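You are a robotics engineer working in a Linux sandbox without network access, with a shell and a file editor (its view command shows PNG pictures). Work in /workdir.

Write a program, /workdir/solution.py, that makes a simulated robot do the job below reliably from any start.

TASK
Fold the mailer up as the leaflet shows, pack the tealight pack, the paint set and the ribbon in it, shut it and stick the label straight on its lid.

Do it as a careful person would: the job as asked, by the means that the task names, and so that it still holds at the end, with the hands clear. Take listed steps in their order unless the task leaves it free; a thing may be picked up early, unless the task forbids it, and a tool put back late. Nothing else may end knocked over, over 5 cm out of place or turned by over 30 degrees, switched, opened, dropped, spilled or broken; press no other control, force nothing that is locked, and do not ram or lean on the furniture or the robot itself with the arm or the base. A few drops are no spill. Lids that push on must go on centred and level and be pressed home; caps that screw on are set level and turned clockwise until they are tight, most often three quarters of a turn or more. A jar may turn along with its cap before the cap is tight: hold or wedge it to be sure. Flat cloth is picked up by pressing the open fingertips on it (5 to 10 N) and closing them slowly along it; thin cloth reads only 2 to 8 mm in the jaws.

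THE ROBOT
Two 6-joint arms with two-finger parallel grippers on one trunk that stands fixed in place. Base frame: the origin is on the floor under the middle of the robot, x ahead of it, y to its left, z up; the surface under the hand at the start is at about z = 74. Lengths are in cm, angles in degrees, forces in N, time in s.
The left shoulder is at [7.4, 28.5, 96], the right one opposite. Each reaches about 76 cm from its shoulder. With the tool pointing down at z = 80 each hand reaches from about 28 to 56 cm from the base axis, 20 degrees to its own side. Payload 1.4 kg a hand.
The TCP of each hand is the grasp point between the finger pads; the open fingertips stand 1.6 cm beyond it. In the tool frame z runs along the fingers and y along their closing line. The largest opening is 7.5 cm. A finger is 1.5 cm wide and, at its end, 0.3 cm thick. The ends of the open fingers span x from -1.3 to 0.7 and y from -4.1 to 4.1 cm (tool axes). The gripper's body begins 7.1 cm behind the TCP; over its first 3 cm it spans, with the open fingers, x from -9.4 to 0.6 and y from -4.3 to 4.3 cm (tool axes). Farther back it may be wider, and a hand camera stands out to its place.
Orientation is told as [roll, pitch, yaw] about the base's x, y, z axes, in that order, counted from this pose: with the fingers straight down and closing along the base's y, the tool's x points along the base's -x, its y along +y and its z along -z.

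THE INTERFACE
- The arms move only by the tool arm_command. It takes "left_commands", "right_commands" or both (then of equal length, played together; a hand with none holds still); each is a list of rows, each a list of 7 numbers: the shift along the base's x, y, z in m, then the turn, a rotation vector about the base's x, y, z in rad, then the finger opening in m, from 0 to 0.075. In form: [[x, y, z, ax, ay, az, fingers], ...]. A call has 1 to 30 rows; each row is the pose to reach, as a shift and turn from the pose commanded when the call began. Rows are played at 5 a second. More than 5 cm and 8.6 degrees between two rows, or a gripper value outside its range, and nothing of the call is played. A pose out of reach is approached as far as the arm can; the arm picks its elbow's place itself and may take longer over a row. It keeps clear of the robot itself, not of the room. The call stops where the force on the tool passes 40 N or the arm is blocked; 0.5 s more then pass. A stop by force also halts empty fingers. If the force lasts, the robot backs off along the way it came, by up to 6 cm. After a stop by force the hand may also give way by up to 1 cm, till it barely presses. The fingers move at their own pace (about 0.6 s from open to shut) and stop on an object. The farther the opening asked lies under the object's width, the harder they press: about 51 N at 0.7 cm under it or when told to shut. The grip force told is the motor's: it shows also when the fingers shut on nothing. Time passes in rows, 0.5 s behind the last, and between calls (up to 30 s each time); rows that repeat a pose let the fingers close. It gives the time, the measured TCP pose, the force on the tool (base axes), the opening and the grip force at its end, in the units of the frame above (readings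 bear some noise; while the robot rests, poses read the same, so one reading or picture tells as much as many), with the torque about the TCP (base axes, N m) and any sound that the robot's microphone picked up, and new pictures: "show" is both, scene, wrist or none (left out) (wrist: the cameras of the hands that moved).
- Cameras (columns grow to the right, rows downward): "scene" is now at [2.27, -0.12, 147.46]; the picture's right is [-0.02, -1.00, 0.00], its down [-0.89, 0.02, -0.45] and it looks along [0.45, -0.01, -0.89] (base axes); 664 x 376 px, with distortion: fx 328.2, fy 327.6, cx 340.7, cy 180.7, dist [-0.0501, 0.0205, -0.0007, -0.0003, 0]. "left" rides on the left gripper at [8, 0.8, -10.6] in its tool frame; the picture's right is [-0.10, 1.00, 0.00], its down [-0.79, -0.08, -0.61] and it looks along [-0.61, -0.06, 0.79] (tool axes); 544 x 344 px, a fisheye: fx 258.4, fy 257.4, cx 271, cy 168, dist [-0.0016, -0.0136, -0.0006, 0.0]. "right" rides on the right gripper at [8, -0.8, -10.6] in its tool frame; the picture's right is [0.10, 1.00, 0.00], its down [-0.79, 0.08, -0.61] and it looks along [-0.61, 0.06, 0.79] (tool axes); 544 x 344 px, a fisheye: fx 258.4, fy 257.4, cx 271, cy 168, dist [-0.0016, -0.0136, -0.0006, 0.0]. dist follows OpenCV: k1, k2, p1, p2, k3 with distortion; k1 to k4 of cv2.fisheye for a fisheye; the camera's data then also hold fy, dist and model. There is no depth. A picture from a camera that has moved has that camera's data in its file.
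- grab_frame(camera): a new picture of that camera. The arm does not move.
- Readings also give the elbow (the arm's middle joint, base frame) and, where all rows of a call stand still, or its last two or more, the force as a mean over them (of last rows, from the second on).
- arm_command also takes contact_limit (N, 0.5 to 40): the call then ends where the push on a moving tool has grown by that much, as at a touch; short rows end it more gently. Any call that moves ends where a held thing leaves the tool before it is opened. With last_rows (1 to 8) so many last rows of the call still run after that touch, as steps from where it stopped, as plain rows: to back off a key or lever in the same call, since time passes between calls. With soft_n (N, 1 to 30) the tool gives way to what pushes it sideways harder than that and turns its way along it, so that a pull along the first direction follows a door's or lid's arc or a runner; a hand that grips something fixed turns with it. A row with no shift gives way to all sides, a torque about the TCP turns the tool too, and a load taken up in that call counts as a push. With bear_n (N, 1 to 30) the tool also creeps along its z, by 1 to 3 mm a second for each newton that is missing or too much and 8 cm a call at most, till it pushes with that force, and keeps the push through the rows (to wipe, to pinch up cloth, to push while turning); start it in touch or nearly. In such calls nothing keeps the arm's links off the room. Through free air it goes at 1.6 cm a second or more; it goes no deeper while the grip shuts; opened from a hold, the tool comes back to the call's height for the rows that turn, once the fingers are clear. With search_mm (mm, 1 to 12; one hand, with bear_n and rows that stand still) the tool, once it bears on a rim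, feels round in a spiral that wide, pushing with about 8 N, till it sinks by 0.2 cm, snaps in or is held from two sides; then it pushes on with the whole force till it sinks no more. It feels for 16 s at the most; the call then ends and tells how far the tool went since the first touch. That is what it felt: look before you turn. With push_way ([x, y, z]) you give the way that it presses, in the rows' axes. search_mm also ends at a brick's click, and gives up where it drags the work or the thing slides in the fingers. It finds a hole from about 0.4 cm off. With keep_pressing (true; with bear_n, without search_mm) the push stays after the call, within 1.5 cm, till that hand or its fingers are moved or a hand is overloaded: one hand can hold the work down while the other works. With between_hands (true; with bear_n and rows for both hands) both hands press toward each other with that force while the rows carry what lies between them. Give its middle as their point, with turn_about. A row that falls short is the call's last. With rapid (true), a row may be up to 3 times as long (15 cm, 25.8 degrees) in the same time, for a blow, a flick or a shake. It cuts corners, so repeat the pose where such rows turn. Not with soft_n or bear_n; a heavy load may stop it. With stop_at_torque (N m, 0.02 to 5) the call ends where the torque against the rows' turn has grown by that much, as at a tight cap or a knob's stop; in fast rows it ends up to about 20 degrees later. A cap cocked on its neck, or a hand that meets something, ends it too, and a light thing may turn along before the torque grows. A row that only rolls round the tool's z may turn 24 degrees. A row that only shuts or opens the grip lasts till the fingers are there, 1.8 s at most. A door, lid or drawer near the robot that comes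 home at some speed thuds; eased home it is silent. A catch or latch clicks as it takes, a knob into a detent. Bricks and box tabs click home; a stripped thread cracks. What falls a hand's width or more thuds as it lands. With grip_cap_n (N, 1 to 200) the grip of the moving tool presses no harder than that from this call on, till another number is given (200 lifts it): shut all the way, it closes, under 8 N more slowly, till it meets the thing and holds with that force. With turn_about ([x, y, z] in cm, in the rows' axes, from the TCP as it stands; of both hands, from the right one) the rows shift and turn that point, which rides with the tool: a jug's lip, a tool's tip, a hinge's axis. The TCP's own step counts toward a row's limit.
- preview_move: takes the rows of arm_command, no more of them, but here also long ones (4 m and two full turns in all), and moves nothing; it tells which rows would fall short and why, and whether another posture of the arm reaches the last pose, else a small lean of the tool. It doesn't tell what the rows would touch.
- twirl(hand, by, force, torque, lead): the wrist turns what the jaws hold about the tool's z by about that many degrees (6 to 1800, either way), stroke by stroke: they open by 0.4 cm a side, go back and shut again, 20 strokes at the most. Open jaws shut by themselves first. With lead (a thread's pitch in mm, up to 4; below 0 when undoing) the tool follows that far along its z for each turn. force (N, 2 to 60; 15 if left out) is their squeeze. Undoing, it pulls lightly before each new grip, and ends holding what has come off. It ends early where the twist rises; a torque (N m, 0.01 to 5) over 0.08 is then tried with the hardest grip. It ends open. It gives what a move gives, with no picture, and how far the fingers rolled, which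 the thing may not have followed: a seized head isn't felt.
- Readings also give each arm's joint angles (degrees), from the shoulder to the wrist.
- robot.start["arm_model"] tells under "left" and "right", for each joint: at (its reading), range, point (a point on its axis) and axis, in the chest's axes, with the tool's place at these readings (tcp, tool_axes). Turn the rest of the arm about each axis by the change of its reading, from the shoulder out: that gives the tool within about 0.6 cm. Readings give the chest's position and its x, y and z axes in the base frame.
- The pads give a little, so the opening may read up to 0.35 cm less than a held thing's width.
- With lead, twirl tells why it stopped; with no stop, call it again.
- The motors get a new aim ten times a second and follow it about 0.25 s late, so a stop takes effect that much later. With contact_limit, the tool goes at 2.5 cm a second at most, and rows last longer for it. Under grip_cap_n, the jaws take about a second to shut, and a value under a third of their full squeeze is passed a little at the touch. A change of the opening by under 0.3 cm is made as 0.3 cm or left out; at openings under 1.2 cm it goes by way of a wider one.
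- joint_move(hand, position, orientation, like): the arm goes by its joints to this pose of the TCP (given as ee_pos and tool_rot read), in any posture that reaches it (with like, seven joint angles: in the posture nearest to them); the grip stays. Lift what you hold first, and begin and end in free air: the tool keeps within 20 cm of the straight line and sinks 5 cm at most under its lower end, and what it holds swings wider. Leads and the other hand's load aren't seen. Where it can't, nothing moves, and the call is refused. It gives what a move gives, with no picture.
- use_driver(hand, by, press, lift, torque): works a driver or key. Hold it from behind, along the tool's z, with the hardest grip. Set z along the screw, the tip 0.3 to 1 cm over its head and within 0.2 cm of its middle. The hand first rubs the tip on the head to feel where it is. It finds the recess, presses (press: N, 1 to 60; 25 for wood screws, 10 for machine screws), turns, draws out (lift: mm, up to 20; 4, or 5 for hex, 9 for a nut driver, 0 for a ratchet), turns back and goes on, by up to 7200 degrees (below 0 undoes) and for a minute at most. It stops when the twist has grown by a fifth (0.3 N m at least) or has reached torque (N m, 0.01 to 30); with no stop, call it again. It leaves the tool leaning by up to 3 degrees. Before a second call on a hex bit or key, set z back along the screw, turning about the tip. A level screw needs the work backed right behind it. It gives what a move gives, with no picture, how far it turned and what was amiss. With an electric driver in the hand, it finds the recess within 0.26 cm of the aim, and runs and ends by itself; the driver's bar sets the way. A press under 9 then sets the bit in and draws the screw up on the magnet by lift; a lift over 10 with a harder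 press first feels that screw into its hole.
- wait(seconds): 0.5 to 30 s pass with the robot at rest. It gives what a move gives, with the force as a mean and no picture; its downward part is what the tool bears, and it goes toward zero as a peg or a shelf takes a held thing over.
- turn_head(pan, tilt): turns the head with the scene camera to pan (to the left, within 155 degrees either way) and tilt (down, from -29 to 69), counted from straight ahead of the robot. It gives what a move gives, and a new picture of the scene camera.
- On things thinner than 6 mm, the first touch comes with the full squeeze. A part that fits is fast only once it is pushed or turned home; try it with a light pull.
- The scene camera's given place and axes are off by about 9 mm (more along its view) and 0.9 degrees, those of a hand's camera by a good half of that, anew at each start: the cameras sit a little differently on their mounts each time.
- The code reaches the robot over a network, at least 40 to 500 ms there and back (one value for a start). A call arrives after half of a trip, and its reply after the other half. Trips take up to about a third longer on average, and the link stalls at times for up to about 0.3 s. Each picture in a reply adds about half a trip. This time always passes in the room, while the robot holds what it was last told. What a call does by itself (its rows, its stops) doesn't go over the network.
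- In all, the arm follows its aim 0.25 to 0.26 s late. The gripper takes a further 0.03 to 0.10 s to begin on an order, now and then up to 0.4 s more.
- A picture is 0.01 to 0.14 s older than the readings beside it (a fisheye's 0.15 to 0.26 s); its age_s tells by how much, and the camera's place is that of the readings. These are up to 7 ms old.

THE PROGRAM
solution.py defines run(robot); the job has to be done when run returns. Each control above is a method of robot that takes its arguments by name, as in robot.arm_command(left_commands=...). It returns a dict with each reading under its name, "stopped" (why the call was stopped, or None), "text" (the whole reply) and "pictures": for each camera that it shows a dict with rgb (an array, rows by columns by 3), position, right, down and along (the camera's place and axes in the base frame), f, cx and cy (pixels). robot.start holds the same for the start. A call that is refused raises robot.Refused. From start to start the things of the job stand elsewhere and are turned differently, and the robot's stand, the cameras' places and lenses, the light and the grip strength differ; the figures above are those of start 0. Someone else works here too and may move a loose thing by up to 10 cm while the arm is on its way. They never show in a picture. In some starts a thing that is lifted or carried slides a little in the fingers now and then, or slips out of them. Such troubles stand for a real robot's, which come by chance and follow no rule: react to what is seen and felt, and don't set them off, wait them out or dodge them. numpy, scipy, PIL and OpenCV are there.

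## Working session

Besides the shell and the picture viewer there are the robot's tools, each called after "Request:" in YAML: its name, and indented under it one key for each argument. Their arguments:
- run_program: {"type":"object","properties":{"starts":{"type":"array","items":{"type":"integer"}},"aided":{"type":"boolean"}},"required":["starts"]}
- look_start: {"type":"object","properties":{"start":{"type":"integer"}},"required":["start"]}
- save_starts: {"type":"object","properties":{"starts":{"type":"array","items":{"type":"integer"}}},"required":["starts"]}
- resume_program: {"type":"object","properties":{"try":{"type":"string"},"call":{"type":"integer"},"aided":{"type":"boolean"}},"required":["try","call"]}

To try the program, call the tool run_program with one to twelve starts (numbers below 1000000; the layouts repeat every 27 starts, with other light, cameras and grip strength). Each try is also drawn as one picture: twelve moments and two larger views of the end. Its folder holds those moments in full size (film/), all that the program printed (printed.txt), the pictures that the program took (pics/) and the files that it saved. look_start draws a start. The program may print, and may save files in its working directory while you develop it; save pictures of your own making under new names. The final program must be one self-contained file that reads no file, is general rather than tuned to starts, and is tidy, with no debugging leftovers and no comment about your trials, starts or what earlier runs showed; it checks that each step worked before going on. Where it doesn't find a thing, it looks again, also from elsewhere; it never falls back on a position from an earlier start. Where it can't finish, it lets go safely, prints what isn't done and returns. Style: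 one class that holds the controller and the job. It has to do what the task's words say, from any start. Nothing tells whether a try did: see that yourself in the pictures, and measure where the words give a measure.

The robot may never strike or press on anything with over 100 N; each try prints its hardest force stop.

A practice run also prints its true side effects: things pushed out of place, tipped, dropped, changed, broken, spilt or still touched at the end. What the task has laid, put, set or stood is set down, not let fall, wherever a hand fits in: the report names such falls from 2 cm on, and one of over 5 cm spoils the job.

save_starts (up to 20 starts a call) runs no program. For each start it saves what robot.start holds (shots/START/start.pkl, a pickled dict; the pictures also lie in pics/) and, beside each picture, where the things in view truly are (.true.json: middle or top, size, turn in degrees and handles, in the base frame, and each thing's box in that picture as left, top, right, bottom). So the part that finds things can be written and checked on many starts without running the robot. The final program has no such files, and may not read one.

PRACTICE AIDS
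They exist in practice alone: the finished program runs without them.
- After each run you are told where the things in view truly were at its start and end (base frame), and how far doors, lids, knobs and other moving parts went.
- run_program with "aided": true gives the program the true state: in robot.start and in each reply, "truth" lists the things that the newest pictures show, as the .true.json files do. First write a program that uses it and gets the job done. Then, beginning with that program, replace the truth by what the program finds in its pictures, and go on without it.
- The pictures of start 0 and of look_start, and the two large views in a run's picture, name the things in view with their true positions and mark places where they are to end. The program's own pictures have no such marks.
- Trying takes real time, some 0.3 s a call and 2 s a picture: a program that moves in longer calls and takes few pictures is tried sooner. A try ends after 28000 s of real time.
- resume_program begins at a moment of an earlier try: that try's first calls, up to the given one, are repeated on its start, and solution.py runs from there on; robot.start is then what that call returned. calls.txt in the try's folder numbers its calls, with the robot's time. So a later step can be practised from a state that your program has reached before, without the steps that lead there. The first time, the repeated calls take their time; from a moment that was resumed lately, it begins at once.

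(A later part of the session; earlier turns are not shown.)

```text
truly, at the start (base frame, cm): mailer middle [35.7, -5.8, 74.1], turned -96.0 degrees; tealight pack middle [65.2, -32.5, 75.9], turned 87.0 degrees; mailer inside top [36.1, -5.8, 74.3], turned -96.0 degrees; paint set middle [56.2, -31.5, 75.9], turned 80.0 degrees; ribbon middle [47.3, -30.5, 75.8], turned 84.0 degrees; label middle [44.5, 36.0, 81.5], turned -90.0 degrees; mailer left front ear middle [28.2, 7.0, 74.1], turned to -0.0 degrees (shut 90.0, open 0.0); mailer front wall middle [27.0, -4.9, 74.1], turned to 0.0 degrees (shut 90.0, open 0.0); mailer left outer wall middle [37.0, 7.2, 74.1], turned to -0.0 degrees (shut 90.0, open 0.0); mailer left wall top middle [37.3, 10.7, 74.1], turned to 0.0 degrees (shut 90.0, open 0.0); mailer left inner wall middle [37.6, 14.1, 74.1], turned to 0.0 degrees (shut 90.0, open 0.0); mailer left back ear middle [45.5, 5.3, 74.1], turned to 0.0 degrees (shut 90.0, open 0.0); mailer right front ear middle [25.9, -16.9, 74.1], turned to -0.0 degrees (shut 90.0, open 0.0); mailer back wall middle [44.5, -6.6, 74.1], turned to -0.0 degrees (shut 90.0, open 0.0); mailer right outer wall middle [34.5, -18.7, 74.1], turned to -0.0 degrees (shut 90.0, open 0.0); mailer right wall top middle [34.1, -22.2, 74.1], turned to 0.0 degrees (shut 90.0, open 0.0)
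truly, at the end (base frame, cm): mailer middle [38.3, -1.4, 74.1], turned -91.0 degrees; label middle [38.4, -1.6, 80.4], turned -92.0 degrees; label feeder middle [49.5, 36.0, 77.7], turned -90.0 degrees; project board middle [56.3, -31.4, 74.4], turned 83.0 degrees; mailer right wall top middle [38.2, -10.9, 80.5], turned to 89.2 degrees (shut 90.0, open 0.0); mailer right outer wall middle [38.2, -11.3, 77.3], turned to 89.6 degrees (shut 90.0, open 0.0); mailer right inner wall middle [38.2, -10.6, 77.4], turned to 90.1 degrees (shut 90.0, open 0.0); mailer left wall top middle [38.4, 8.1, 80.5], turned to 90.4 degrees (shut 90.0, open 0.0); mailer left outer wall middle [38.4, 8.4, 77.3], turned to 89.6 degrees (shut 90.0, open 0.0); yellow t-shirt middle [61.7, -57.9, 77.4], its own corners (two of the hem, then the upper outer ends) [[71.4, -54.7, 74.3], [62.1, -54.4, 74.1], [54.8, -50.7, 74.4], [65.1, -67.5, 74.1]], the middle of its top edge [52.2, -62.0, 75.1], 23% lying open; mailer left inner wall middle [38.4, 7.7, 77.3], turned to 89.0 degrees (shut 90.0, open 0.0); mailer lid middle [38.3, -1.4, 80.2], turned to 91.2 degrees (shut 90.0, open 0.0)
truly, parts that move: mailer left front ear turns from 90 (shut) to 0 (open) degrees: -0 at the start, -0.6 to 170.4 on the way, 89.5 at the end; mailer front wall turns from 90 (shut) to 0 (open) degrees: 0 at the start, 0 to 116.2 on the way, 89.2 at the end; mailer left outer wall turns from 90 (shut) to 0 (open) degrees: -0 at the start, -0 to 90.4 on the way, 89.6 at the end; mailer left wall top turns from 90 (shut) to 0 (open) degrees: 0 at the start, 0 to 97.8 on the way, 90.4 at the end; mailer left inner wall turns from 90 (shut) to 0 (open) degrees: 0 at the start, 0 to 105 on the way, 89 at the end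; mailer left back ear turns from 90 (shut) to 0 (open) degrees: 0 at the start, -41.5 to 171.9 on the way, 89.5 at the end; mailer right front ear turns from 90 (shut) to 0 (open) degrees: -0 at the start, -0 to 169.8 on the way, 89.5 at the end; mailer back wall turns from 90 (shut) to 0 (open) degrees: -0 at the start, -0.2 to 162.1 on the way, 91.2 at the end
The mailer is folded, packed, shut and labelled.

start 212: the program ran to its end; ended at 1049 s after 843 calls; force stops 0; side effects: none; picture: runs/145_start212/film.png
truly, at the start (base frame, cm): mailer middle [38.7, 3.9, 74.1], turned -107.0 degrees; tealight pack middle [48.5, -42.9, 75.9], turned 15.0 degrees; mailer inside top [39.1, 3.8, 74.3], turned -107.0 degrees; paint set middle [46.6, -34.1, 75.9], turned 8.0 degrees; ribbon middle [44.7, -25.3, 75.8], turned 12.0 degrees; label middle [49.2, 42.8, 81.5], turned -87.0 degrees; mailer front wall middle [30.3, 6.5, 74.1], turned to -0.0 degrees (shut 90.0, open 0.0); mailer right front ear middle [27.0, -5.0, 74.1], turned to -0.0 degrees (shut 90.0, open 0.0); mailer left front ear middle [33.9, 17.9, 74.1], turned to -0.0 degrees (shut 90.0, open 0.0); mailer right outer wall middle [34.9, -8.5, 74.1], turned to -0.0 degrees (shut 90.0, open 0.0); mailer left outer wall middle [42.5, 16.3, 74.1], turned to -0.0 degrees (shut 90.0, open 0.0); mailer right wall top middle [33.9, -11.9, 74.1], turned to 0.0 degrees (shut 90.0, open 0.0); mailer back wall middle [47.2, 1.3, 74.1], turned to -0.0 degrees (shut 90.0, open 0.0); mailer left wall top middle [43.5, 19.7, 74.1], turned to 0.0 degrees (shut 90.0, open 0.0); mailer right inner wall middle [32.9, -15.1, 74.1], turned to 0.0 degrees (shut 90.0, open 0.0); mailer right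 back ear middle [43.5, -10.1, 74.1], turned to 0.0 degrees (shut 90.0, open 0.0)
truly, at the end (base frame, cm): label middle [39.4, -1.4, 80.4], turned -89.0 degrees; project board middle [46.6, -34.1, 74.4], turned 12.0 degrees; label feeder middle [54.2, 43.0, 77.7], turned -87.0 degrees; mailer right wall top middle [39.5, -10.7, 80.4], turned to 90.5 degrees (shut 90.0, open 0.0); mailer right outer wall middle [39.5, -11.0, 77.3], turned to 89.6 degrees (shut 90.0, open 0.0); mailer right inner wall middle [39.5, -10.3, 77.3], turned to 88.8 degrees (shut 90.0, open 0.0); mailer right lid wing middle [39.6, -9.7, 77.9], turned to 93.7 degrees (shut 90.0, open 0.0); mailer left wall top middle [39.3, 8.4, 80.4], turned to 91.1 degrees (shut 90.0, open 0.0); mailer left outer wall middle [39.3, 8.7, 77.3], turned to 89.6 degrees (shut 90.0, open 0.0); mailer left inner wall middle [39.3, 8.0, 77.3], turned to 88.3 degrees (shut 90.0, open 0.0); yellow t-shirt middle [66.7, -52.9, 77.4], its own corners (two of the hem, then the upper outer ends) [[76.4, -49.7, 74.3], [67.1, -49.4, 74.1], [59.8, -45.7, 74.4], [70.1, -62.5, 74.1]], the middle of its top edge [57.2, -57.0, 75.1], 23% lying open
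truly, parts that move: mailer front wall turns from 90 (shut) to 0 (open) degrees: -0 at the start, -0 to 116.3 on the way, 89.2 at the end; mailer right front ear turns from 90 (shut) to 0 (open) degrees: -0 at the start, -0 to 169.4 on the way, 89.5 at the end; mailer left front ear turns from 90 (shut) to 0 (open) degrees: -0 at the start, -0.6 to 170.3 on the way, 89.5 at the end; mailer right outer wall turns from 90 (shut) to 0 (open) degrees: -0 at the start, -0 to 90.3 on the way, 89.6 at the end; mailer left outer wall turns from 90 (shut) to 0 (open) degrees: -0 at the start, -0 to 90.3 on the way, 89.6 at the end; mailer right wall top turns from 90 (shut) to 0 (open) degrees: 0 at the start, 0 to 97.9 on the way, 90.5 at the end; mailer back wall turns from 90 (shut) to 0 (open) degrees: -0 at the start, -0.2 to 161.8 on the way, 91.2 at the end; mailer left wall top turns from 90 (shut) to 0 (open) degrees: 0 at the start, 0 to 99 on the way, 91.1 at the end
The mailer is folded, packed, shut and labelled.

start 214: the program ran to its end; ended at 1015 s after 900 calls; force stops 0; side effects: none; picture: runs/145_start214/film.png
truly, at the start (base frame, cm): mailer middle [32.3, 7.5, 74.1], turned -101.0 degrees; tealight pack middle [51.6, -28.2, 75.9], turned 91.0 degrees; mailer inside top [32.7, 7.4, 74.3], turned -101.0 degrees; paint set middle [42.6, -27.9, 75.9], turned 84.0 degrees; ribbon middle [33.6, -27.6, 75.8], turned 88.0 degrees; label middle [39.5, 41.0, 81.5], turned -90.0 degrees; mailer back wall middle [40.9, 5.8, 74.1], turned to -0.0 degrees (shut 90.0, open 0.0); mailer front wall middle [23.6, 9.1, 74.1], turned to 0.0 degrees (shut 90.0, open 0.0); mailer left outer wall middle [34.7, 20.2, 74.1], turned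 to -0.0 degrees (shut 90.0, open 0.0); mailer right outer wall middle [29.8, -5.3, 74.1], turned to -0.0 degrees (shut 90.0, open 0.0); mailer left back ear middle [43.0, 17.6, 74.1], turned to 0.0 degrees (shut 90.0, open 0.0); mailer left front ear middle [26.0, 20.9, 74.1], turned to -0.0 degrees (shut 90.0, open 0.0); mailer right back ear middle [38.5, -5.9, 74.1], turned to 0.0 degrees (shut 90.0, open 0.0); mailer right front ear middle [21.5, -2.7, 74.1], turned to -0.0 degrees (shut 90.0, open 0.0); mailer left wall top middle [35.3, 23.6, 74.1], turned to 0.0 degrees (shut 90.0, open 0.0); mailer right wall top middle [29.2, -8.7, 74.1], turned to 0.0 degrees (shut 90.0, open 0.0)
truly, at the end (base frame, cm): mailer middle [38.7, -1.7, 74.1], turned -91.0 degrees; label middle [39.0, -1.8, 80.4], turned -91.0 degrees; label feeder middle [44.5, 41.0, 77.7], turned -90.0 degrees; project board middle [42.6, -27.9, 74.4], turned 88.0 degrees; yellow t-shirt middle [56.7, -52.9, 77.4], its own corners (two of the hem, then the upper outer ends) [[66.4, -49.7, 74.3], [57.1, -49.4, 74.1], [49.8, -45.7, 74.4], [60.1, -62.5, 74.1]], the middle of its top edge [47.2, -57.0, 75.1], 23% lying open; mailer right wall top middle [38.5, -11.2, 80.4], turned to 90.8 degrees (shut 90.0, open 0.0); mailer right outer wall middle [38.5, -11.6, 77.3], turned to 89.6 degrees (shut 90.0, open 0.0); mailer right inner wall middle [38.5, -10.9, 77.3], turned to 88.6 degrees (shut 90.0, open 0.0); mailer right lid wing middle [38.6, -10.3, 77.9], turned to 93.7 degrees (shut 90.0, open 0.0); mailer left wall top middle [38.9, 7.8, 80.4], turned to 90.5 degrees (shut 90.0, open 0.0); mailer left outer wall middle [38.9, 8.1, 77.3], turned to 89.6 degrees (shut 90.0, open 0.0);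 mailer left inner wall middle [38.9, 7.4, 77.3], turned to 88.9 degrees (shut 90.0, open 0.0); mailer lid middle [38.7, -1.7, 80.2], turned to 91.2 degrees (shut 90.0, open 0.0); mailer front wall middle [33.0, -1.6, 77.3], turned to 89.2 degrees (shut 90.0, open 0.0)
truly, parts that move: mailer back wall turns from 90 (shut) to 0 (open) degrees: -0 at the start, -0.2 to 161.8 on the way, 91.2 at the end; mailer front wall turns from 90 (shut) to 0 (open) degrees: 0 at the start, 0 to 118.3 on the way, 89.2 at the end; mailer left outer wall turns from 90 (shut) to 0 (open) degrees: -0 at the start, -0 to 90.4 on the way, 89.6 at the end; mailer right outer wall turns from 90 (shut) to 0 (open) degrees: -0 at the start, -0.2 to 90.3 on the way, 89.6 at the end; mailer left back ear turns from 90 (shut) to 0 (open) degrees: 0 at the start, -39.9 to 171.8 on the way, 89.5 at the end; mailer left front ear turns from 90 (shut) to 0 (open) degrees: -0 at the start, -0.5 to 169.3 on the way, 89.5 at the end; mailer right back ear turns from 90 (shut) to 0 (open) degrees: 0 at the start, -76.1 to 160.3 on the way, 89.5 at the end; mailer right front ear turns from 90 (shut) to 0 (open) degrees: -0 at the start, -0 to 169.4 on the way, 89.5 at the end
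The mailer is folded, packed, shut and labelled.

start 215: the program ran to its end; ended at 990 s after 810 calls; force stops 0; side effects: none; picture: runs/145_start215/film.png
truly, at the start (base frame, cm): mailer middle [45.2, -8.2, 74.1], turned -67.0 degrees; tealight pack middle [49.0, -57.4, 75.9], turned 6.0 degrees; mailer inside top [45.6, -8.0, 74.3], turned -67.0 degrees; paint set middle [48.6, -48.4, 75.9], turned -1.0 degrees; ribbon middle [48.2, -39.4, 75.8], turned 3.0 degrees; label middle [54.5, 26.0, 81.5], turned -90.0 degrees; mailer left front ear middle [32.6, -0.5, 74.1], turned to -0.0 degrees (shut 90.0, open 0.0); mailer left wall top middle [38.8, 7.0, 74.1], turned to 0.0 degrees (shut 90.0, open 0.0); mailer left inner wall middle [37.5, 10.2, 74.1], turned to 0.0 degrees (shut 90.0, open 0.0); mailer left outer wall middle [40.2, 3.8, 74.1], turned to -0.0 degrees (shut 90.0, open 0.0); mailer front wall middle [37.1, -11.6, 74.1], turned to 0.0 degrees (shut 90.0, open 0.0); mailer left back ear middle [48.6, 6.2, 74.1], turned to 0.0 degrees (shut 90.0, open 0.0); mailer back wall middle [53.3, -4.8, 74.1], turned to -0.0 degrees (shut 90.0, open 0.0); project board middle [48.6, -48.4, 74.4], turned 3.0 degrees; mailer right front ear middle [41.9, -22.6, 74.1], turned to -0.0 degrees (shut 90.0, open 0.0); mailer left lid wing middle [57.1, 8.8, 74.1], turned to 0.0 degrees (shut 90.0, open 0.0)
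truly, at the end (base frame, cm): mailer middle [41.2, -5.9, 74.1], turned -90.0 degrees; label middle [41.1, -5.8, 80.4], turned -91.0 degrees; project board middle [48.6, -48.4, 74.4], turned 3.0 degrees; mailer right wall top middle [41.2, -15.5, 80.5], turned to 89.2 degrees (shut 90.0, open 0.0); mailer right outer wall middle [41.2, -15.8, 77.3], turned to 89.6 degrees (shut 90.0, open 0.0); mailer right inner wall middle [41.2, -15.1, 77.4], turned to 90.1 degrees (shut 90.0, open 0.0); mailer right lid wing middle [41.3, -14.5, 77.9], turned to 93.1 degrees (shut 90.0, open 0.0); label feeder middle [59.5, 26.0, 77.7], turned -90.0 degrees; mailer lid middle [41.2, -5.9, 80.2], turned to 91.3 degrees (shut 90.0, open 0.0); mailer front wall middle [35.5, -6.0, 77.3], turned to 89.3 degrees (shut 90.0, open 0.0); mailer left wall top middle [41.1, 3.6, 80.4], turned to 91.8 degrees (shut 90.0, open 0.0); mailer left outer wall middle [41.1, 3.9, 77.3], turned to 89.6 degrees (shut 90.0, open 0.0); mailer left inner wall middle [41.1, 3.2, 77.3], turned to 87.5 degrees (shut 90.0, open 0.0); mailer left lid wing middle [41.2, 2.6, 77.9], turned to 93.3 degrees (shut 90.0, open 0.0)
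truly, parts that move: mailer left front ear turns from 90 (shut) to 0 (open) degrees: -0 at the start, -0.6 to 168.8 on the way, 89.5 at the end; mailer left wall top turns from 90 (shut) to 0 (open) degrees: 0 at the start, 0 to 97.8 on the way, 91.8 at the end; mailer left inner wall turns from 90 (shut) to 0 (open) degrees: 0 at the start, 0 to 110.2 on the way, 87.5 at the end; mailer left outer wall turns from 90 (shut) to 0 (open) degrees: -0 at the start, -0 to 90.4 on the way, 89.6 at the end; mailer front wall turns from 90 (shut) to 0 (open) degrees: 0 at the start, 0 to 116.6 on the way, 89.3 at the end; mailer left back ear turns from 90 (shut) to 0 (open) degrees: 0 at the start, -42.6 to 170 on the way, 89.5 at the end; mailer back wall turns from 90 (shut) to 0 (open) degrees: -0 at the start, -0.2 to 162.3 on the way, 91.1 at the end; mailer right front ear turns from 90 (shut) to 0 (open) degrees: -0 at the start, -0 to 170.4 on the way, 89.5 at the end
The mailer is folded, packed, shut and labelled.

start 216: the program ran to its end; ended at 1066 s after 852 calls; force stops 0; side effects: none; picture: runs/145_start216/film.png
truly, at the start (base frame, cm): mailer middle [35.5, 4.3, 74.1], turned -86.0 degrees; tealight pack middle [34.2, -44.4, 75.9], turned -28.0 degrees; mailer inside top [35.9, 4.3, 74.3], turned -86.0 degrees; paint set middle [38.8, -36.7, 75.9], turned -35.0 degrees; ribbon middle [43.3, -28.9, 75.8], turned -31.0 degrees; label middle [44.5, 41.0, 81.5], turned -90.0 degrees; mailer right inner wall middle [36.8, -15.6, 74.1], turned to 0.0 degrees (shut 90.0, open 0.0); mailer right wall top middle [36.6, -12.2, 74.1], turned to 0.0 degrees (shut 90.0, open 0.0); mailer right outer wall middle [36.4, -8.7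, 74.1], turned to -0.0 degrees (shut 90.0, open 0.0); mailer right front ear middle [27.7, -8.3, 74.1], turned to -0.0 degrees (shut 90.0, open 0.0); project board middle [38.8, -36.7, 74.4], turned -31.0 degrees; mailer right back ear middle [45.0, -7.1, 74.1], turned to 0.0 degrees (shut 90.0, open 0.0); label feeder middle [49.5, 41.0, 77.7], turned -90.0 degrees; mailer left inner wall middle [34.2, 24.1, 74.1], turned to 0.0 degrees (shut 90.0, open 0.0); mailer left wall top middle [34.4, 20.7, 74.1], turned to 0.0 degrees (shut 90.0, open 0.0); mailer right lid wing middle [53.7, -5.6, 74.1], turned to 0.0 degrees (shut 90.0, open 0.0)
truly, at the end (base frame, cm): label middle [38.4, -2.1, 80.4], turned -90.0 degrees; project board middle [38.8, -36.7, 74.4], turned -31.0 degrees; label feeder middle [49.5, 41.0, 77.7], turned -90.0 degrees; mailer right wall top middle [38.2, -11.3, 80.5], turned to 88.8 degrees (shut 90.0, open 0.0); mailer right outer wall middle [38.2, -11.7, 77.3], turned to 89.6 degrees (shut 90.0, open 0.0); mailer right inner wall middle [38.2, -11.0, 77.4], turned to 90.5 degrees (shut 90.0, open 0.0); mailer left wall top middle [38.4, 7.7, 80.4], turned to 92.0 degrees (shut 90.0, open 0.0); yellow t-shirt middle [61.7, -52.9, 77.4], its own corners (two of the hem, then the upper outer ends) [[71.4, -49.7, 74.3], [62.1, -49.4, 74.1], [54.8, -45.7, 74.4], [65.1, -62.5, 74.1]], the middle of its top edge [52.2, -57.0, 75.1], 23% lying open; mailer left outer wall middle [38.4, 8.0, 77.3], turned to 89.6 degrees (shut 90.0, open 0.0); mailer left inner wall middle [38.4, 7.3, 77.3], turned to 87.3 degrees (shut 90.0, open 0.0); mailer left lid wing middle [38.5, 6.7, 77.9], turned to 93.4 degrees (shut 90.0, open 0.0)
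truly, parts that move: mailer right inner wall turns from 90 (shut) to 0 (open) degrees: 0 at the start, 0 to 110.2 on the way, 90.5 at the end; mailer right wall top turns from 90 (shut) to 0 (open) degrees: 0 at the start, 0 to 98.5 on the way, 88.8 at the end; mailer right outer wall turns from 90 (shut) to 0 (open) degrees: -0 at the start, -0.9 to 90.4 on the way, 89.6 at the end; mailer right front ear turns from 90 (shut) to 0 (open) degrees: -0 at the start, -0 to 170 on the way, 89.5 at the end; mailer right back ear turns from 90 (shut) to 0 (open) degrees: 0 at the start, -77.9 to 167.9 on the way, 89.5 at the end; mailer left inner wall turns from 90 (shut) to 0 (open) degrees: 0 at the start, 0 to 108.8 on the way, 87.3 at the end; mailer left wall top turns from 90 (shut) to 0 (open) degrees: 0 at the start, 0 to 97.9 on the way, 92 at the end; mailer right lid wing turns from 90 (shut) to 0 (open) degrees: 0 at the start, -15.9 to 172 on the way, 93.9 at the end
The mailer is folded, packed, shut and labelled.

start 217: the program ran to its end; ended at 849 s after 812 calls; force stops 0; side effects: none; picture: runs/145_start217/film.png
truly, at the start (base frame, cm): mailer middle [35.9, -2.0, 74.1], turned -92.0 degrees; tealight pack middle [41.2, -49.8, 75.9], turned 4.0 degrees; mailer inside top [36.3, -2.0, 74.3], turned -92.0 degrees; paint set middle [40.9, -40.8, 75.9], turned -3.0 degrees; ribbon middle [40.7, -31.8, 75.8], turned 1.0 degrees; label middle [44.5, 36.0, 81.5], turned -90.0 degrees; mailer left front ear middle [27.7, 10.3, 74.1], turned to -0.0 degrees (shut 90.0, open 0.0); mailer front wall middle [27.2, -1.7, 74.1], turned to 0.0 degrees (shut 90.0, open 0.0); mailer left outer wall middle [36.4, 11.0, 74.1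], turned to -0.0 degrees (shut 90.0, open 0.0); mailer left wall top middle [36.5, 14.5, 74.1], turned to 0.0 degrees (shut 90.0, open 0.0); mailer left inner wall middle [36.6, 17.9, 74.1], turned to 0.0 degrees (shut 90.0, open 0.0); mailer right inner wall middle [35.3, -21.9, 74.1], turned to 0.0 degrees (shut 90.0, open 0.0); mailer right front ear middle [26.9, -13.7, 74.1], turned to -0.0 degrees (shut 90.0, open 0.0); mailer left back ear middle [45.0, 9.7, 74.1], turned to 0.0 degrees (shut 90.0, open 0.0); mailer back wall middle [44.7, -2.3, 74.1], turned to -0.0 degrees (shut 90.0, open 0.0); mailer right wall top middle [35.4, -18.5, 74.1], turned to 0.0 degrees (shut 90.0, open 0.0)
truly, at the end (base frame, cm): mailer middle [38.6, -0.4, 74.1], turned -89.0 degrees; mailer inside top [39.0, -0.4, 74.3], turned -89.0 degrees; label middle [38.7, -0.4, 80.4], turned -88.0 degrees; project board middle [41.0, -40.8, 74.4], turned 1.0 degrees; label feeder middle [49.5, 36.0, 77.7], turned -90.0 degrees; mailer right wall top middle [38.8, -10.0, 80.4], turned to 90.6 degrees (shut 90.0, open 0.0); mailer left wall top middle [38.5, 9.1, 80.5], turned to 90.4 degrees (shut 90.0, open 0.0); mailer right outer wall middle [38.8, -10.3, 77.3], turned to 89.6 degrees (shut 90.0, open 0.0); mailer left outer wall middle [38.4, 9.4, 77.3], turned to 89.6 degrees (shut 90.0, open 0.0); mailer right inner wall middle [38.8, -9.6, 77.3], turned to 88.7 degrees (shut 90.0, open 0.0); mailer right lid wing middle [38.9, -9.1, 77.9], turned to 91.8 degrees (shut 90.0, open 0.0); mailer left inner wall middle [38.5, 8.7, 77.3], turned to 89.0 degrees (shut 90.0, open 0.0); yellow t-shirt middle [61.7, -57.9, 77.4], its own corners (two of the hem, then the upper outer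 ends) [[71.4, -54.7, 74.3], [62.1, -54.4, 74.1], [54.8, -50.7, 74.4], [65.1, -67.5, 74.1]], the middle of its top edge [52.2, -62.0, 75.1], 23% lying open
truly, parts that move: mailer left front ear turns from 90 (shut) to 0 (open) degrees: -0 at the start, -0.8 to 170 on the way, 89.5 at the end; mailer front wall turns from 90 (shut) to 0 (open) degrees: 0 at the start, 0 to 116.1 on the way, 89.2 at the end; mailer left outer wall turns from 90 (shut) to 0 (open) degrees: -0 at the start, -0 to 90.2 on the way, 89.6 at the end; mailer left wall top turns from 90 (shut) to 0 (open) degrees: 0 at the start, 0 to 97.9 on the way, 90.4 at the end; mailer left inner wall turns from 90 (shut) to 0 (open) degrees: 0 at the start, 0 to 111.3 on the way, 89 at the end; mailer right inner wall turns from 90 (shut) to 0 (open) degrees: 0 at the start, 0 to 111.3 on the way, 88.7 at the end; mailer right front ear turns from 90 (shut) to 0 (open) degrees: -0 at the start, -0 to 169.4 on the way, 89.5 at the end; mailer left back ear turns from 90 (shut) to 0 (open) degrees: 0 at the start, -41.2 to 171.2 on the way, 89.5 at the end
The mailer is folded, packed, shut and labelled.
```

```bash
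cd /workdir; cat chk.py chk2.py; python chk.py 145; python chk2.py 145
```

```text
import sys,glob,json,os,re
import numpy as np, cv2
from PIL import Image, ImageDraw
run=sys.argv[1]
dirs=sorted(glob.glob(f'runs/{run}_start*'))
tiles=[]
for d in dirs:
    fs=sorted(glob.glob(d+'/film/*.png'))
    print(d,[os.path.basename(f) for f in fs][-1], Image.open(fs[-1]).size)
    im=Image.open(fs[-1]).convert('RGB')
    a=np.asarray(im).astype(int)
    W,H=im.size
    c=im.crop((W//2-70,int(H*.42),W//2+110,int(H*.42)+110)).resize((180*2,110*2),Image.LANCZOS)
    ImageDraw.Draw(c).text((3,3),d[-3:],fill=(0,0,0))
    tiles.append(c)
cols=4
rows=(len(tiles)+cols-1)//cols
M=Image.new('RGB',(cols*360,rows*220))
for i,t in enumerate(tiles): M.paste(t,((i%cols)*360,(i//cols)*220))
M.save('view/a.png')
import sys,glob,json,os,re
import numpy as np, cv2
from PIL import Image, ImageDraw
run=sys.argv[1]
dirs=sorted(glob.glob(f'runs/{run}_start*'))
for d in dirs:
    fs=sorted(glob.glob(d+'/film/*.png'))
    print(d,[os.path.basename(f)[3:-4] for f in fs])
tiles=[]
for d in dirs:
    fs=sorted(glob.glob(d+'/film/*.png'))
    for k in (5,6):
        im=Image.open(fs[k]).convert('RGB'); W,H=im.size
        c=im.crop((W//2-70,int(H*.30),W//2+110,int(H*.30)+140)).resize((288,224),Image.LANCZOS)
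        ImageDraw.Draw(c).text((3,3),d[-3:]+' '+os.path.basename(fs[k])[3:-4],fill=(0,0,0))
        tiles.append(c)
cols=5
rows=(len(tiles)+cols-1)//cols
M=Image.new('RGB',(cols*288,rows*224))
for i,t in enumerate(tiles): M.paste(t,((i%cols)*288,(i//cols)*224))
M.save('view/b.png')
runs/145_start204 11_990s.png (640, 400)
runs/145_start205 11_1195s.png (640, 400)
runs/145_start206 11_806s.png (640, 400)
runs/145_start207 11_1017s.png (640, 400)
runs/145_start209 11_897s.png (640, 400)
runs/145_start210 11_934s.png (640, 400)
runs/145_start211 11_898s.png (640, 400)
runs/145_start212 11_1049s.png (640, 400)
runs/145_start214 11_1015s.png (640, 400)
runs/145_start215 11_990s.png (640, 400)
runs/145_start216 11_1066s.png (640, 400)
runs/145_start217 11_849s.png (640, 400)
runs/145_start204 ['0s', '282s', '473s', '540s', '658s', '669s', '761s', '810s', '852s', '900s', '959s', '990s']
runs/145_start205 ['0s', '480s', '586s', '698s', '819s', '870s', '883s', '955s', '1037s', '1103s', '1163s', '1195s']
runs/145_start206 ['0s', '294s', '406s', '500s', '550s', '557s', '632s', '665s', '693s', '731s', '776s', '806s']
runs/145_start207 ['0s', '303s', '518s', '611s', '642s', '701s', '758s', '809s', '846s', '881s', '985s', '1017s']
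runs/145_start209 ['0s', '320s', '455s', '543s', '596s', '636s', '691s', '731s', '765s', '816s', '867s', '897s']
runs/145_start210 ['0s', '320s', '449s', '566s', '623s', '663s', '715s', '775s', '807s', '855s', '861s', '934s']
runs/145_start211 ['0s', '304s', '444s', '558s', '563s', '626s', '665s', '706s', '743s', '778s', '827s', '898s']
runs/145_start212 ['0s', '318s', '504s', '662s', '670s', '729s', '777s', '827s', '869s', '911s', '967s', '1049s']
runs/145_start214 ['0s', '403s', '501s', '612s', '691s', '731s', '761s', '822s', '887s', '937s', '985s', '1015s']
runs/145_start215 ['0s', '337s', '468s', '581s', '637s', '666s', '723s', '794s', '828s', '865s', '915s', '990s']
runs/145_start216 ['0s', '344s', '521s', '653s', '688s', '748s', '794s', '849s', '891s', '932s', '990s', '1066s']
runs/145_start217 ['0s', '292s', '445s', '534s', '538s', '587s', '624s', '674s', '703s', '737s', '781s', '849s']
```

View /workdir/view/a.png

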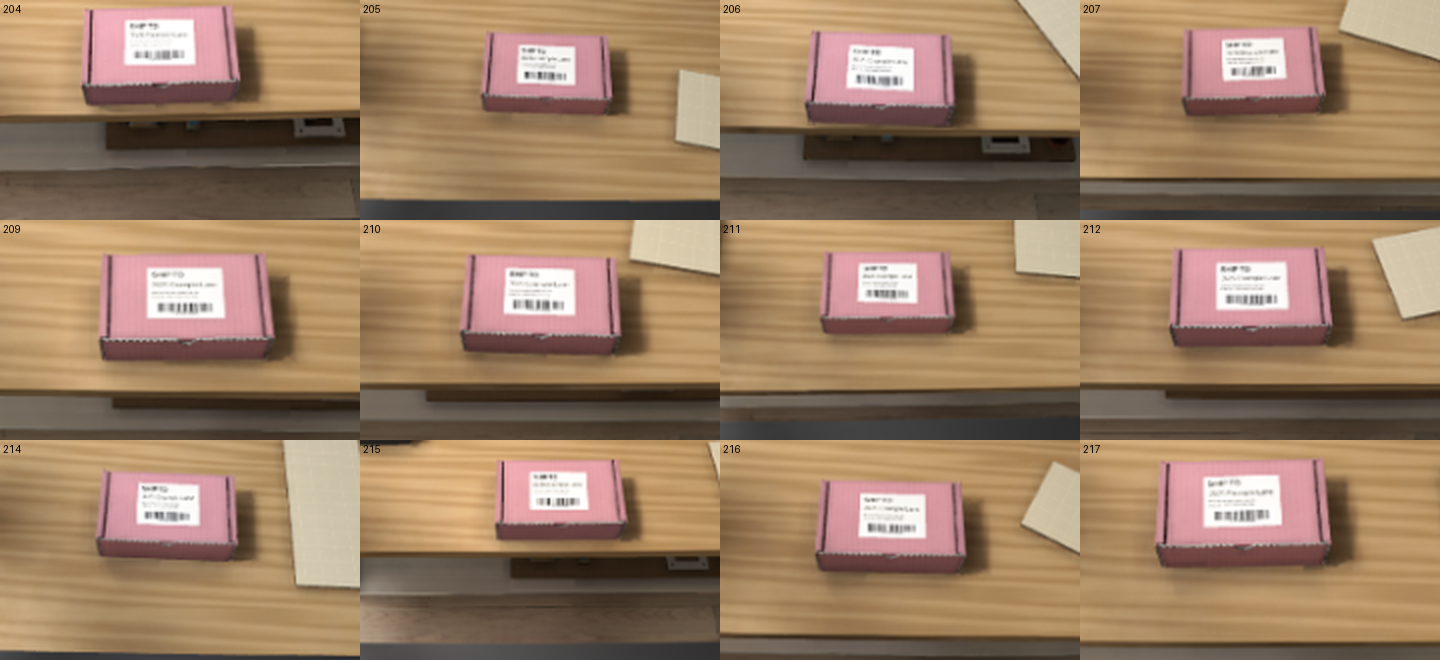

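View /workdir/view/b.png

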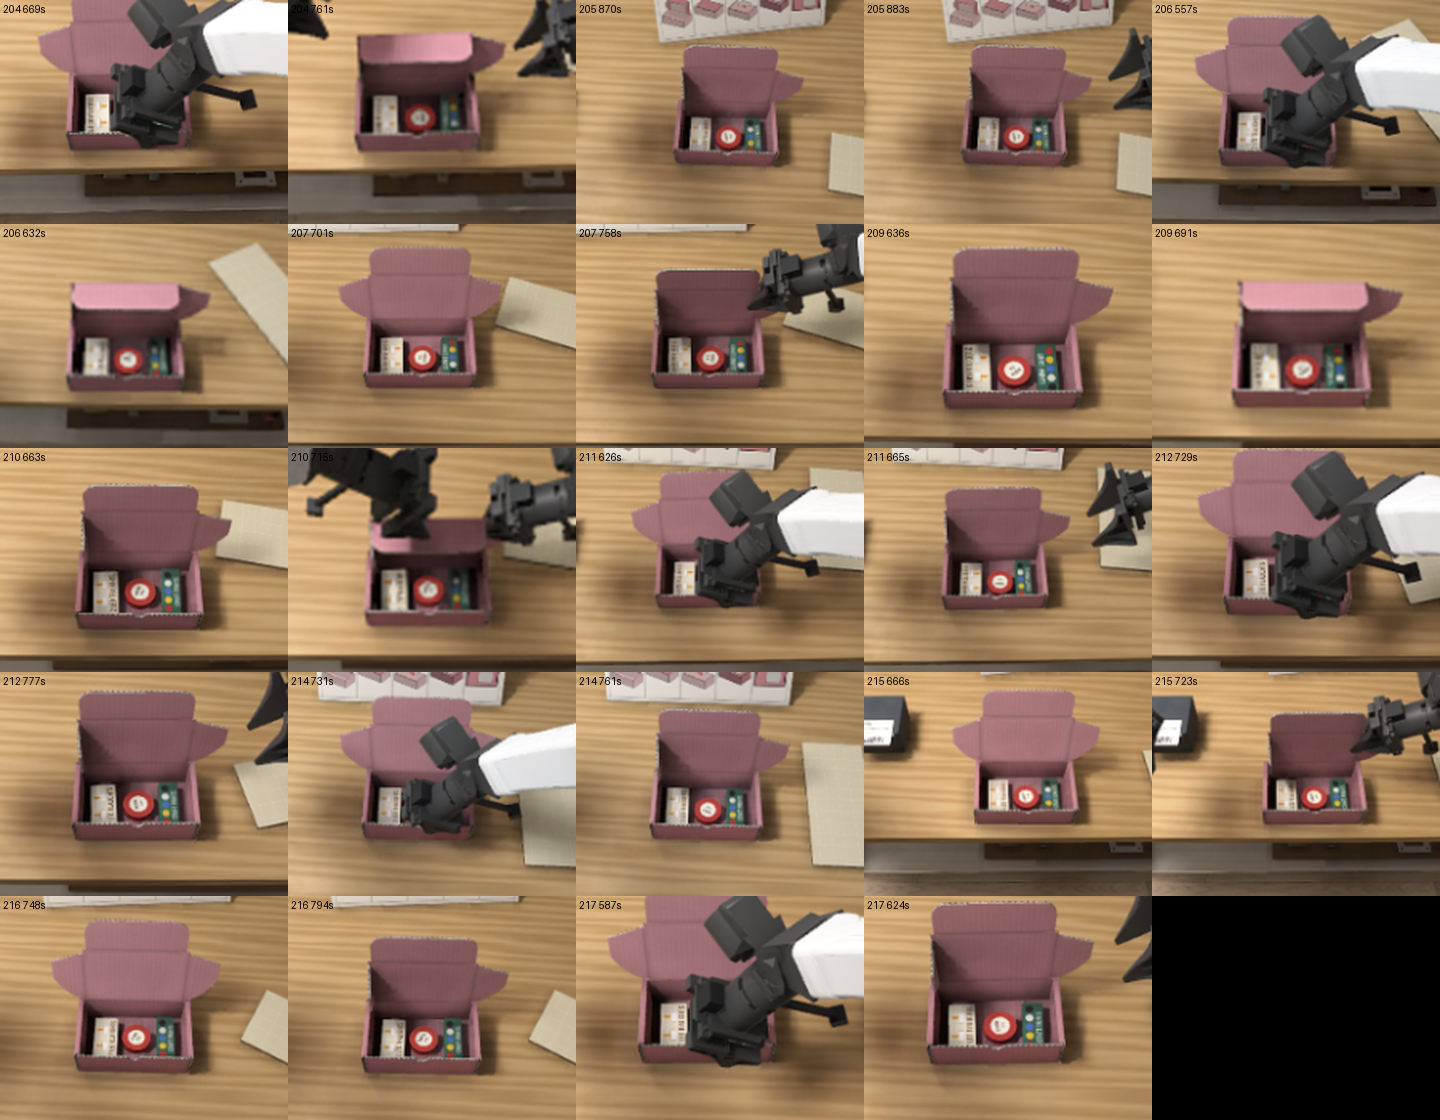

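Request:
run_program:
  starts: [219,221,222,223,224,225,226,227,228,229,230,235]

```text
start 219: the program ran to its end; ended at 915 s after 887 calls; force stops 0; side effects: none; picture: runs/146_start219/film.png
truly, at the start (base frame, cm): mailer middle [40.9, -13.1, 74.1], turned -109.0 degrees; tealight pack middle [53.2, -40.7, 75.9], turned 104.0 degrees; mailer inside top [41.3, -13.2, 74.3], turned -109.0 degrees; paint set middle [44.4, -42.4, 75.9], turned 97.0 degrees; ribbon middle [35.5, -44.1, 75.8], turned 101.0 degrees; label middle [49.5, 31.0, 81.5], turned -90.0 degrees; mailer right inner wall middle [34.3, -31.8, 74.1], turned to 0.0 degrees (shut 90.0, open 0.0); mailer left front ear middle [36.8, 1.1, 74.1], turned to -0.0 degrees (shut 90.0, open 0.0); mailer right front ear middle [28.8, -21.5, 74.1], turned to -0.0 degrees (shut 90.0, open 0.0); mailer right wall top middle [35.5, -28.6, 74.1], turned to 0.0 degrees (shut 90.0, open 0.0); mailer right outer wall middle [36.6, -25.3, 74.1], turned to -0.0 degrees (shut 90.0, open 0.0); mailer front wall middle [32.7, -10.1, 74.1], turned to 0.0 degrees (shut 90.0, open 0.0); mailer left outer wall middle [45.3, -0.8, 74.1], turned to -0.0 degrees (shut 90.0, open 0.0); mailer left wall top middle [46.4, 2.5, 74.1], turned to 0.0 degrees (shut 90.0, open 0.0); mailer right back ear middle [45.1, -27.2, 74.1], turned to 0.0 degrees (shut 90.0, open 0.0); mailer left inner wall middle [47.6, 5.7, 74.1], turned to 0.0 degrees (shut 90.0, open 0.0)
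truly, at the end (base frame, cm): mailer middle [38.7, -4.8, 74.1], turned -91.0 degrees; label middle [39.1, -4.6, 80.4], turned -94.0 degrees; project board middle [44.4, -42.4, 74.4], turned 101.0 degrees; label feeder middle [54.5, 31.0, 77.7], turned -90.0 degrees; mailer right wall top middle [38.5, -14.3, 80.4], turned to 91.1 degrees (shut 90.0, open 0.0); mailer right outer wall middle [38.5, -14.7, 77.3], turned to 89.6 degrees (shut 90.0, open 0.0); mailer right inner wall middle [38.5, -14.0, 77.3], turned to 88.2 degrees (shut 90.0, open 0.0); mailer right lid wing middle [38.6, -13.4, 77.9], turned to 93.1 degrees (shut 90.0, open 0.0); mailer lid middle [38.8, -4.8, 80.2], turned to 91.2 degrees (shut 90.0, open 0.0); mailer left wall top middle [39.0, 4.7, 80.4], turned to 90.7 degrees (shut 90.0, open 0.0); mailer front wall middle [33.1, -4.7, 77.3], turned to 89.2 degrees (shut 90.0, open 0.0); mailer left outer wall middle [39.0, 5.0, 77.3], turned to 89.6 degrees (shut 90.0, open 0.0); mailer left inner wall middle [39.0, 4.3, 77.3], turned to 88.7 degrees (shut 90.0, open 0.0); mailer left lid wing middle [39.1, 3.8, 77.9], turned to 92.4 degrees (shut 90.0, open 0.0); mailer back wall middle [44.3, -5.0, 77.3], turned to 91.2 degrees (shut 90.0, open 0.0)
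truly, parts that move: mailer right inner wall turns from 90 (shut) to 0 (open) degrees: 0 at the start, 0 to 103.5 on the way, 88.2 at the end; mailer left front ear turns from 90 (shut) to 0 (open) degrees: -0 at the start, -0.6 to 170.1 on the way, 89.5 at the end; mailer right front ear turns from 90 (shut) to 0 (open) degrees: -0 at the start, -0 to 170.8 on the way, 89.5 at the end; mailer right wall top turns from 90 (shut) to 0 (open) degrees: 0 at the start, 0 to 98.2 on the way, 91.1 at the end; mailer right outer wall turns from 90 (shut) to 0 (open) degrees: -0 at the start, -0 to 90.3 on the way, 89.6 at the end; mailer front wall turns from 90 (shut) to 0 (open) degrees: 0 at the start, 0 to 115.2 on the way, 89.2 at the end; mailer left outer wall turns from 90 (shut) to 0 (open) degrees: -0 at the start, -0 to 90.4 on the way, 89.6 at the end; mailer left wall top turns from 90 (shut) to 0 (open) degrees: 0 at the start, 0 to 98 on the way, 90.7 at the end
The mailer is folded, packed, shut and labelled.

start 221: the program ran to its end; ended at 1013 s after 792 calls; force stops 0; side effects: none; picture: runs/146_start221/film.png
truly, at the start (base frame, cm): mailer middle [42.6, -3.6, 74.1], turned -86.0 degrees; tealight pack middle [42.2, -40.5, 75.9], turned -73.0 degrees; mailer inside top [43.0, -3.6, 74.3], turned -86.0 degrees; paint set middle [50.9, -38.3, 75.9], turned -80.0 degrees; ribbon middle [59.6, -36.1, 75.8], turned -76.0 degrees; label middle [54.5, 31.0, 81.5], turned -90.0 degrees; mailer left front ear middle [33.0, 7.7, 74.1], turned to -0.0 degrees (shut 90.0, open 0.0); mailer front wall middle [33.8, -4.3, 74.1], turned to -0.0 degrees (shut 90.0, open 0.0); mailer left outer wall middle [41.6, 9.4, 74.1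], turned to -0.0 degrees (shut 90.0, open 0.0); mailer left wall top middle [41.3, 12.8, 74.1], turned to 0.0 degrees (shut 90.0, open 0.0); mailer left inner wall middle [41.0, 16.3, 74.1], turned to 0.0 degrees (shut 90.0, open 0.0); mailer left back ear middle [50.3, 9.0, 74.1], turned to 0.0 degrees (shut 90.0, open 0.0); mailer right front ear middle [34.9, -16.2, 74.1], turned to -0.0 degrees (shut 90.0, open 0.0); mailer back wall middle [51.4, -2.9, 74.1], turned to -0.0 degrees (shut 90.0, open 0.0); mailer right outer wall middle [43.6, -16.6, 74.1], turned to -0.0 degrees (shut 90.0, open 0.0); project board middle [50.9, -38.3, 74.4], turned -76.0 degrees
truly, at the end (base frame, cm): label middle [41.6, -4.8, 80.4], turned -91.0 degrees; project board middle [50.9, -38.3, 74.4], turned -76.0 degrees; mailer right wall top middle [41.6, -14.2, 80.5], turned to 90.1 degrees (shut 90.0, open 0.0); mailer right outer wall middle [41.6, -14.5, 77.3], turned to 89.6 degrees (shut 90.0, open 0.0); mailer right inner wall middle [41.6, -13.8, 77.4], turned to 89.2 degrees (shut 90.0, open 0.0); label feeder middle [59.5, 31.0, 77.7], turned -90.0 degrees; mailer left wall top middle [42.1, 4.9, 80.4], turned to 90.9 degrees (shut 90.0, open 0.0); mailer lid middle [41.9, -4.7, 80.2], turned to 91.3 degrees (shut 90.0, open 0.0); mailer front wall middle [36.2, -4.5, 77.3], turned to 89.3 degrees (shut 90.0, open 0.0); mailer left outer wall middle [42.1, 5.2, 77.3], turned to 89.6 degrees (shut 90.0, open 0.0); mailer left inner wall middle [42.1, 4.5, 77.3], turned to 88.4 degrees (shut 90.0, open 0.0)
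truly, parts that move: mailer left front ear turns from 90 (shut) to 0 (open) degrees: -0 at the start, -0.7 to 171.7 on the way, 89.5 at the end; mailer front wall turns from 90 (shut) to 0 (open) degrees: -0 at the start, -0 to 115.2 on the way, 89.3 at the end; mailer left outer wall turns from 90 (shut) to 0 (open) degrees: -0 at the start, -0 to 90 on the way, 89.6 at the end; mailer left wall top turns from 90 (shut) to 0 (open) degrees: 0 at the start, 0 to 97.8 on the way, 90.9 at the end; mailer left inner wall turns from 90 (shut) to 0 (open) degrees: 0 at the start, 0 to 104.3 on the way, 88.4 at the end; mailer left back ear turns from 90 (shut) to 0 (open) degrees: 0 at the start, -39.9 to 171.7 on the way, 89.5 at the end; mailer right front ear turns from 90 (shut) to 0 (open) degrees: -0 at the start, -0 to 169.3 on the way, 89.5 at the end; mailer back wall turns from 90 (shut) to 0 (open) degrees: -0 at the start, -0.2 to 161.8 on the way, 91.1 at the end
The mailer is folded, packed, shut and labelled.

start 222: the program ran to its end; ended at 799 s after 816 calls; force stops 0; side effects: none; picture: runs/146_start222/film.png
truly, at the start (base frame, cm): mailer middle [35.7, 2.1, 74.1], turned -117.0 degrees; tealight pack middle [39.4, -42.3, 75.9], turned -12.0 degrees; mailer inside top [36.0, 2.0, 74.3], turned -117.0 degrees; paint set middle [41.8, -33.6, 75.9], turned -19.0 degrees; ribbon middle [44.2, -24.9, 75.8], turned -15.0 degrees; label middle [44.5, 41.0, 81.5], turned -90.0 degrees; mailer front wall middle [27.9, 6.2, 74.1], turned to 0.0 degrees (shut 90.0, open 0.0); mailer left front ear middle [33.4, 16.8, 74.1], turned to -0.0 degrees (shut 90.0, open 0.0); mailer right back ear middle [37.9, -12.5, 74.1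], turned to 0.0 degrees (shut 90.0, open 0.0); mailer right inner wall middle [26.6, -15.6, 74.1], turned to 0.0 degrees (shut 90.0, open 0.0); mailer right wall top middle [28.1, -12.5, 74.1], turned to 0.0 degrees (shut 90.0, open 0.0); mailer left outer wall middle [41.6, 13.7, 74.1], turned to -0.0 degrees (shut 90.0, open 0.0); mailer right outer wall middle [29.7, -9.4, 74.1], turned to -0.0 degrees (shut 90.0, open 0.0); mailer right lid wing middle [46.2, -15.7, 74.1], turned to 0.0 degrees (shut 90.0, open 0.0); mailer left wall top middle [43.2, 16.8, 74.1], turned to 0.0 degrees (shut 90.0, open 0.0); project board middle [41.8, -33.6, 74.4], turned -15.0 degrees
truly, at the end (base frame, cm): mailer middle [39.4, -1.2, 74.1], turned -88.0 degrees; label middle [40.1, -1.5, 80.4], turned -87.0 degrees; project board middle [43.9, -33.5, 74.4], turned -23.0 degrees; label feeder middle [49.5, 41.0, 77.7], turned -90.0 degrees; mailer right wall top middle [39.7, -10.7, 80.5], turned to 89.7 degrees (shut 90.0, open 0.0); mailer right outer wall middle [39.7, -11.1, 77.3], turned to 89.6 degrees (shut 90.0, open 0.0); yellow t-shirt middle [61.7, -52.9, 77.4], its own corners (two of the hem, then the upper outer ends) [[71.4, -49.7, 74.3], [62.1, -49.4, 74.1], [54.8, -45.7, 74.4], [65.1, -62.5, 74.1]], the middle of its top edge [52.2, -57.0, 75.1], 23% lying open; mailer right inner wall middle [39.7, -10.4, 77.4], turned to 89.7 degrees (shut 90.0, open 0.0); mailer right lid wing middle [39.7, -9.8, 77.9], turned to 91.9 degrees (shut 90.0, open 0.0); mailer left wall top middle [39.2, 8.3, 80.5], turned to 90.2 degrees (shut 90.0, open 0.0); mailer left outer wall middle [39.2, 8.6, 77.3], turned to 89.6 degrees (shut 90.0, open 0.0); mailer left inner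 wall middle [39.2, 7.9, 77.3], turned to 89.1 degrees (shut 90.0, open 0.0); mailer lid middle [39.4, -1.2, 80.2], turned to 91.2 degrees (shut 90.0, open 0.0)
truly, parts that move: mailer front wall turns from 90 (shut) to 0 (open) degrees: 0 at the start, 0 to 117.4 on the way, 89.2 at the end; mailer left front ear turns from 90 (shut) to 0 (open) degrees: -0 at the start, -0.7 to 170 on the way, 89.5 at the end; mailer right back ear turns from 90 (shut) to 0 (open) degrees: 0 at the start, -72.3 to 160.6 on the way, 89.5 at the end; mailer right inner wall turns from 90 (shut) to 0 (open) degrees: 0 at the start, 0 to 108.2 on the way, 89.7 at the end; mailer right wall top turns from 90 (shut) to 0 (open) degrees: 0 at the start, -0.1 to 98.1 on the way, 89.7 at the end; mailer left outer wall turns from 90 (shut) to 0 (open) degrees: -0 at the start, -0 to 90.4 on the way, 89.6 at the end; mailer right outer wall turns from 90 (shut) to 0 (open) degrees: -0 at the start, -1.7 to 90.4 on the way, 89.6 at the end; mailer right lid wing turns from 90 (shut) to 0 (open) degrees: 0 at the start, -16.9 to 172 on the way, 91.9 at the end
The mailer is folded, packed, shut and labelled.

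start 223: the program ran to its end; ended at 949 s after 890 calls; force stops 0; side effects: none; picture: runs/146_start223/film.png
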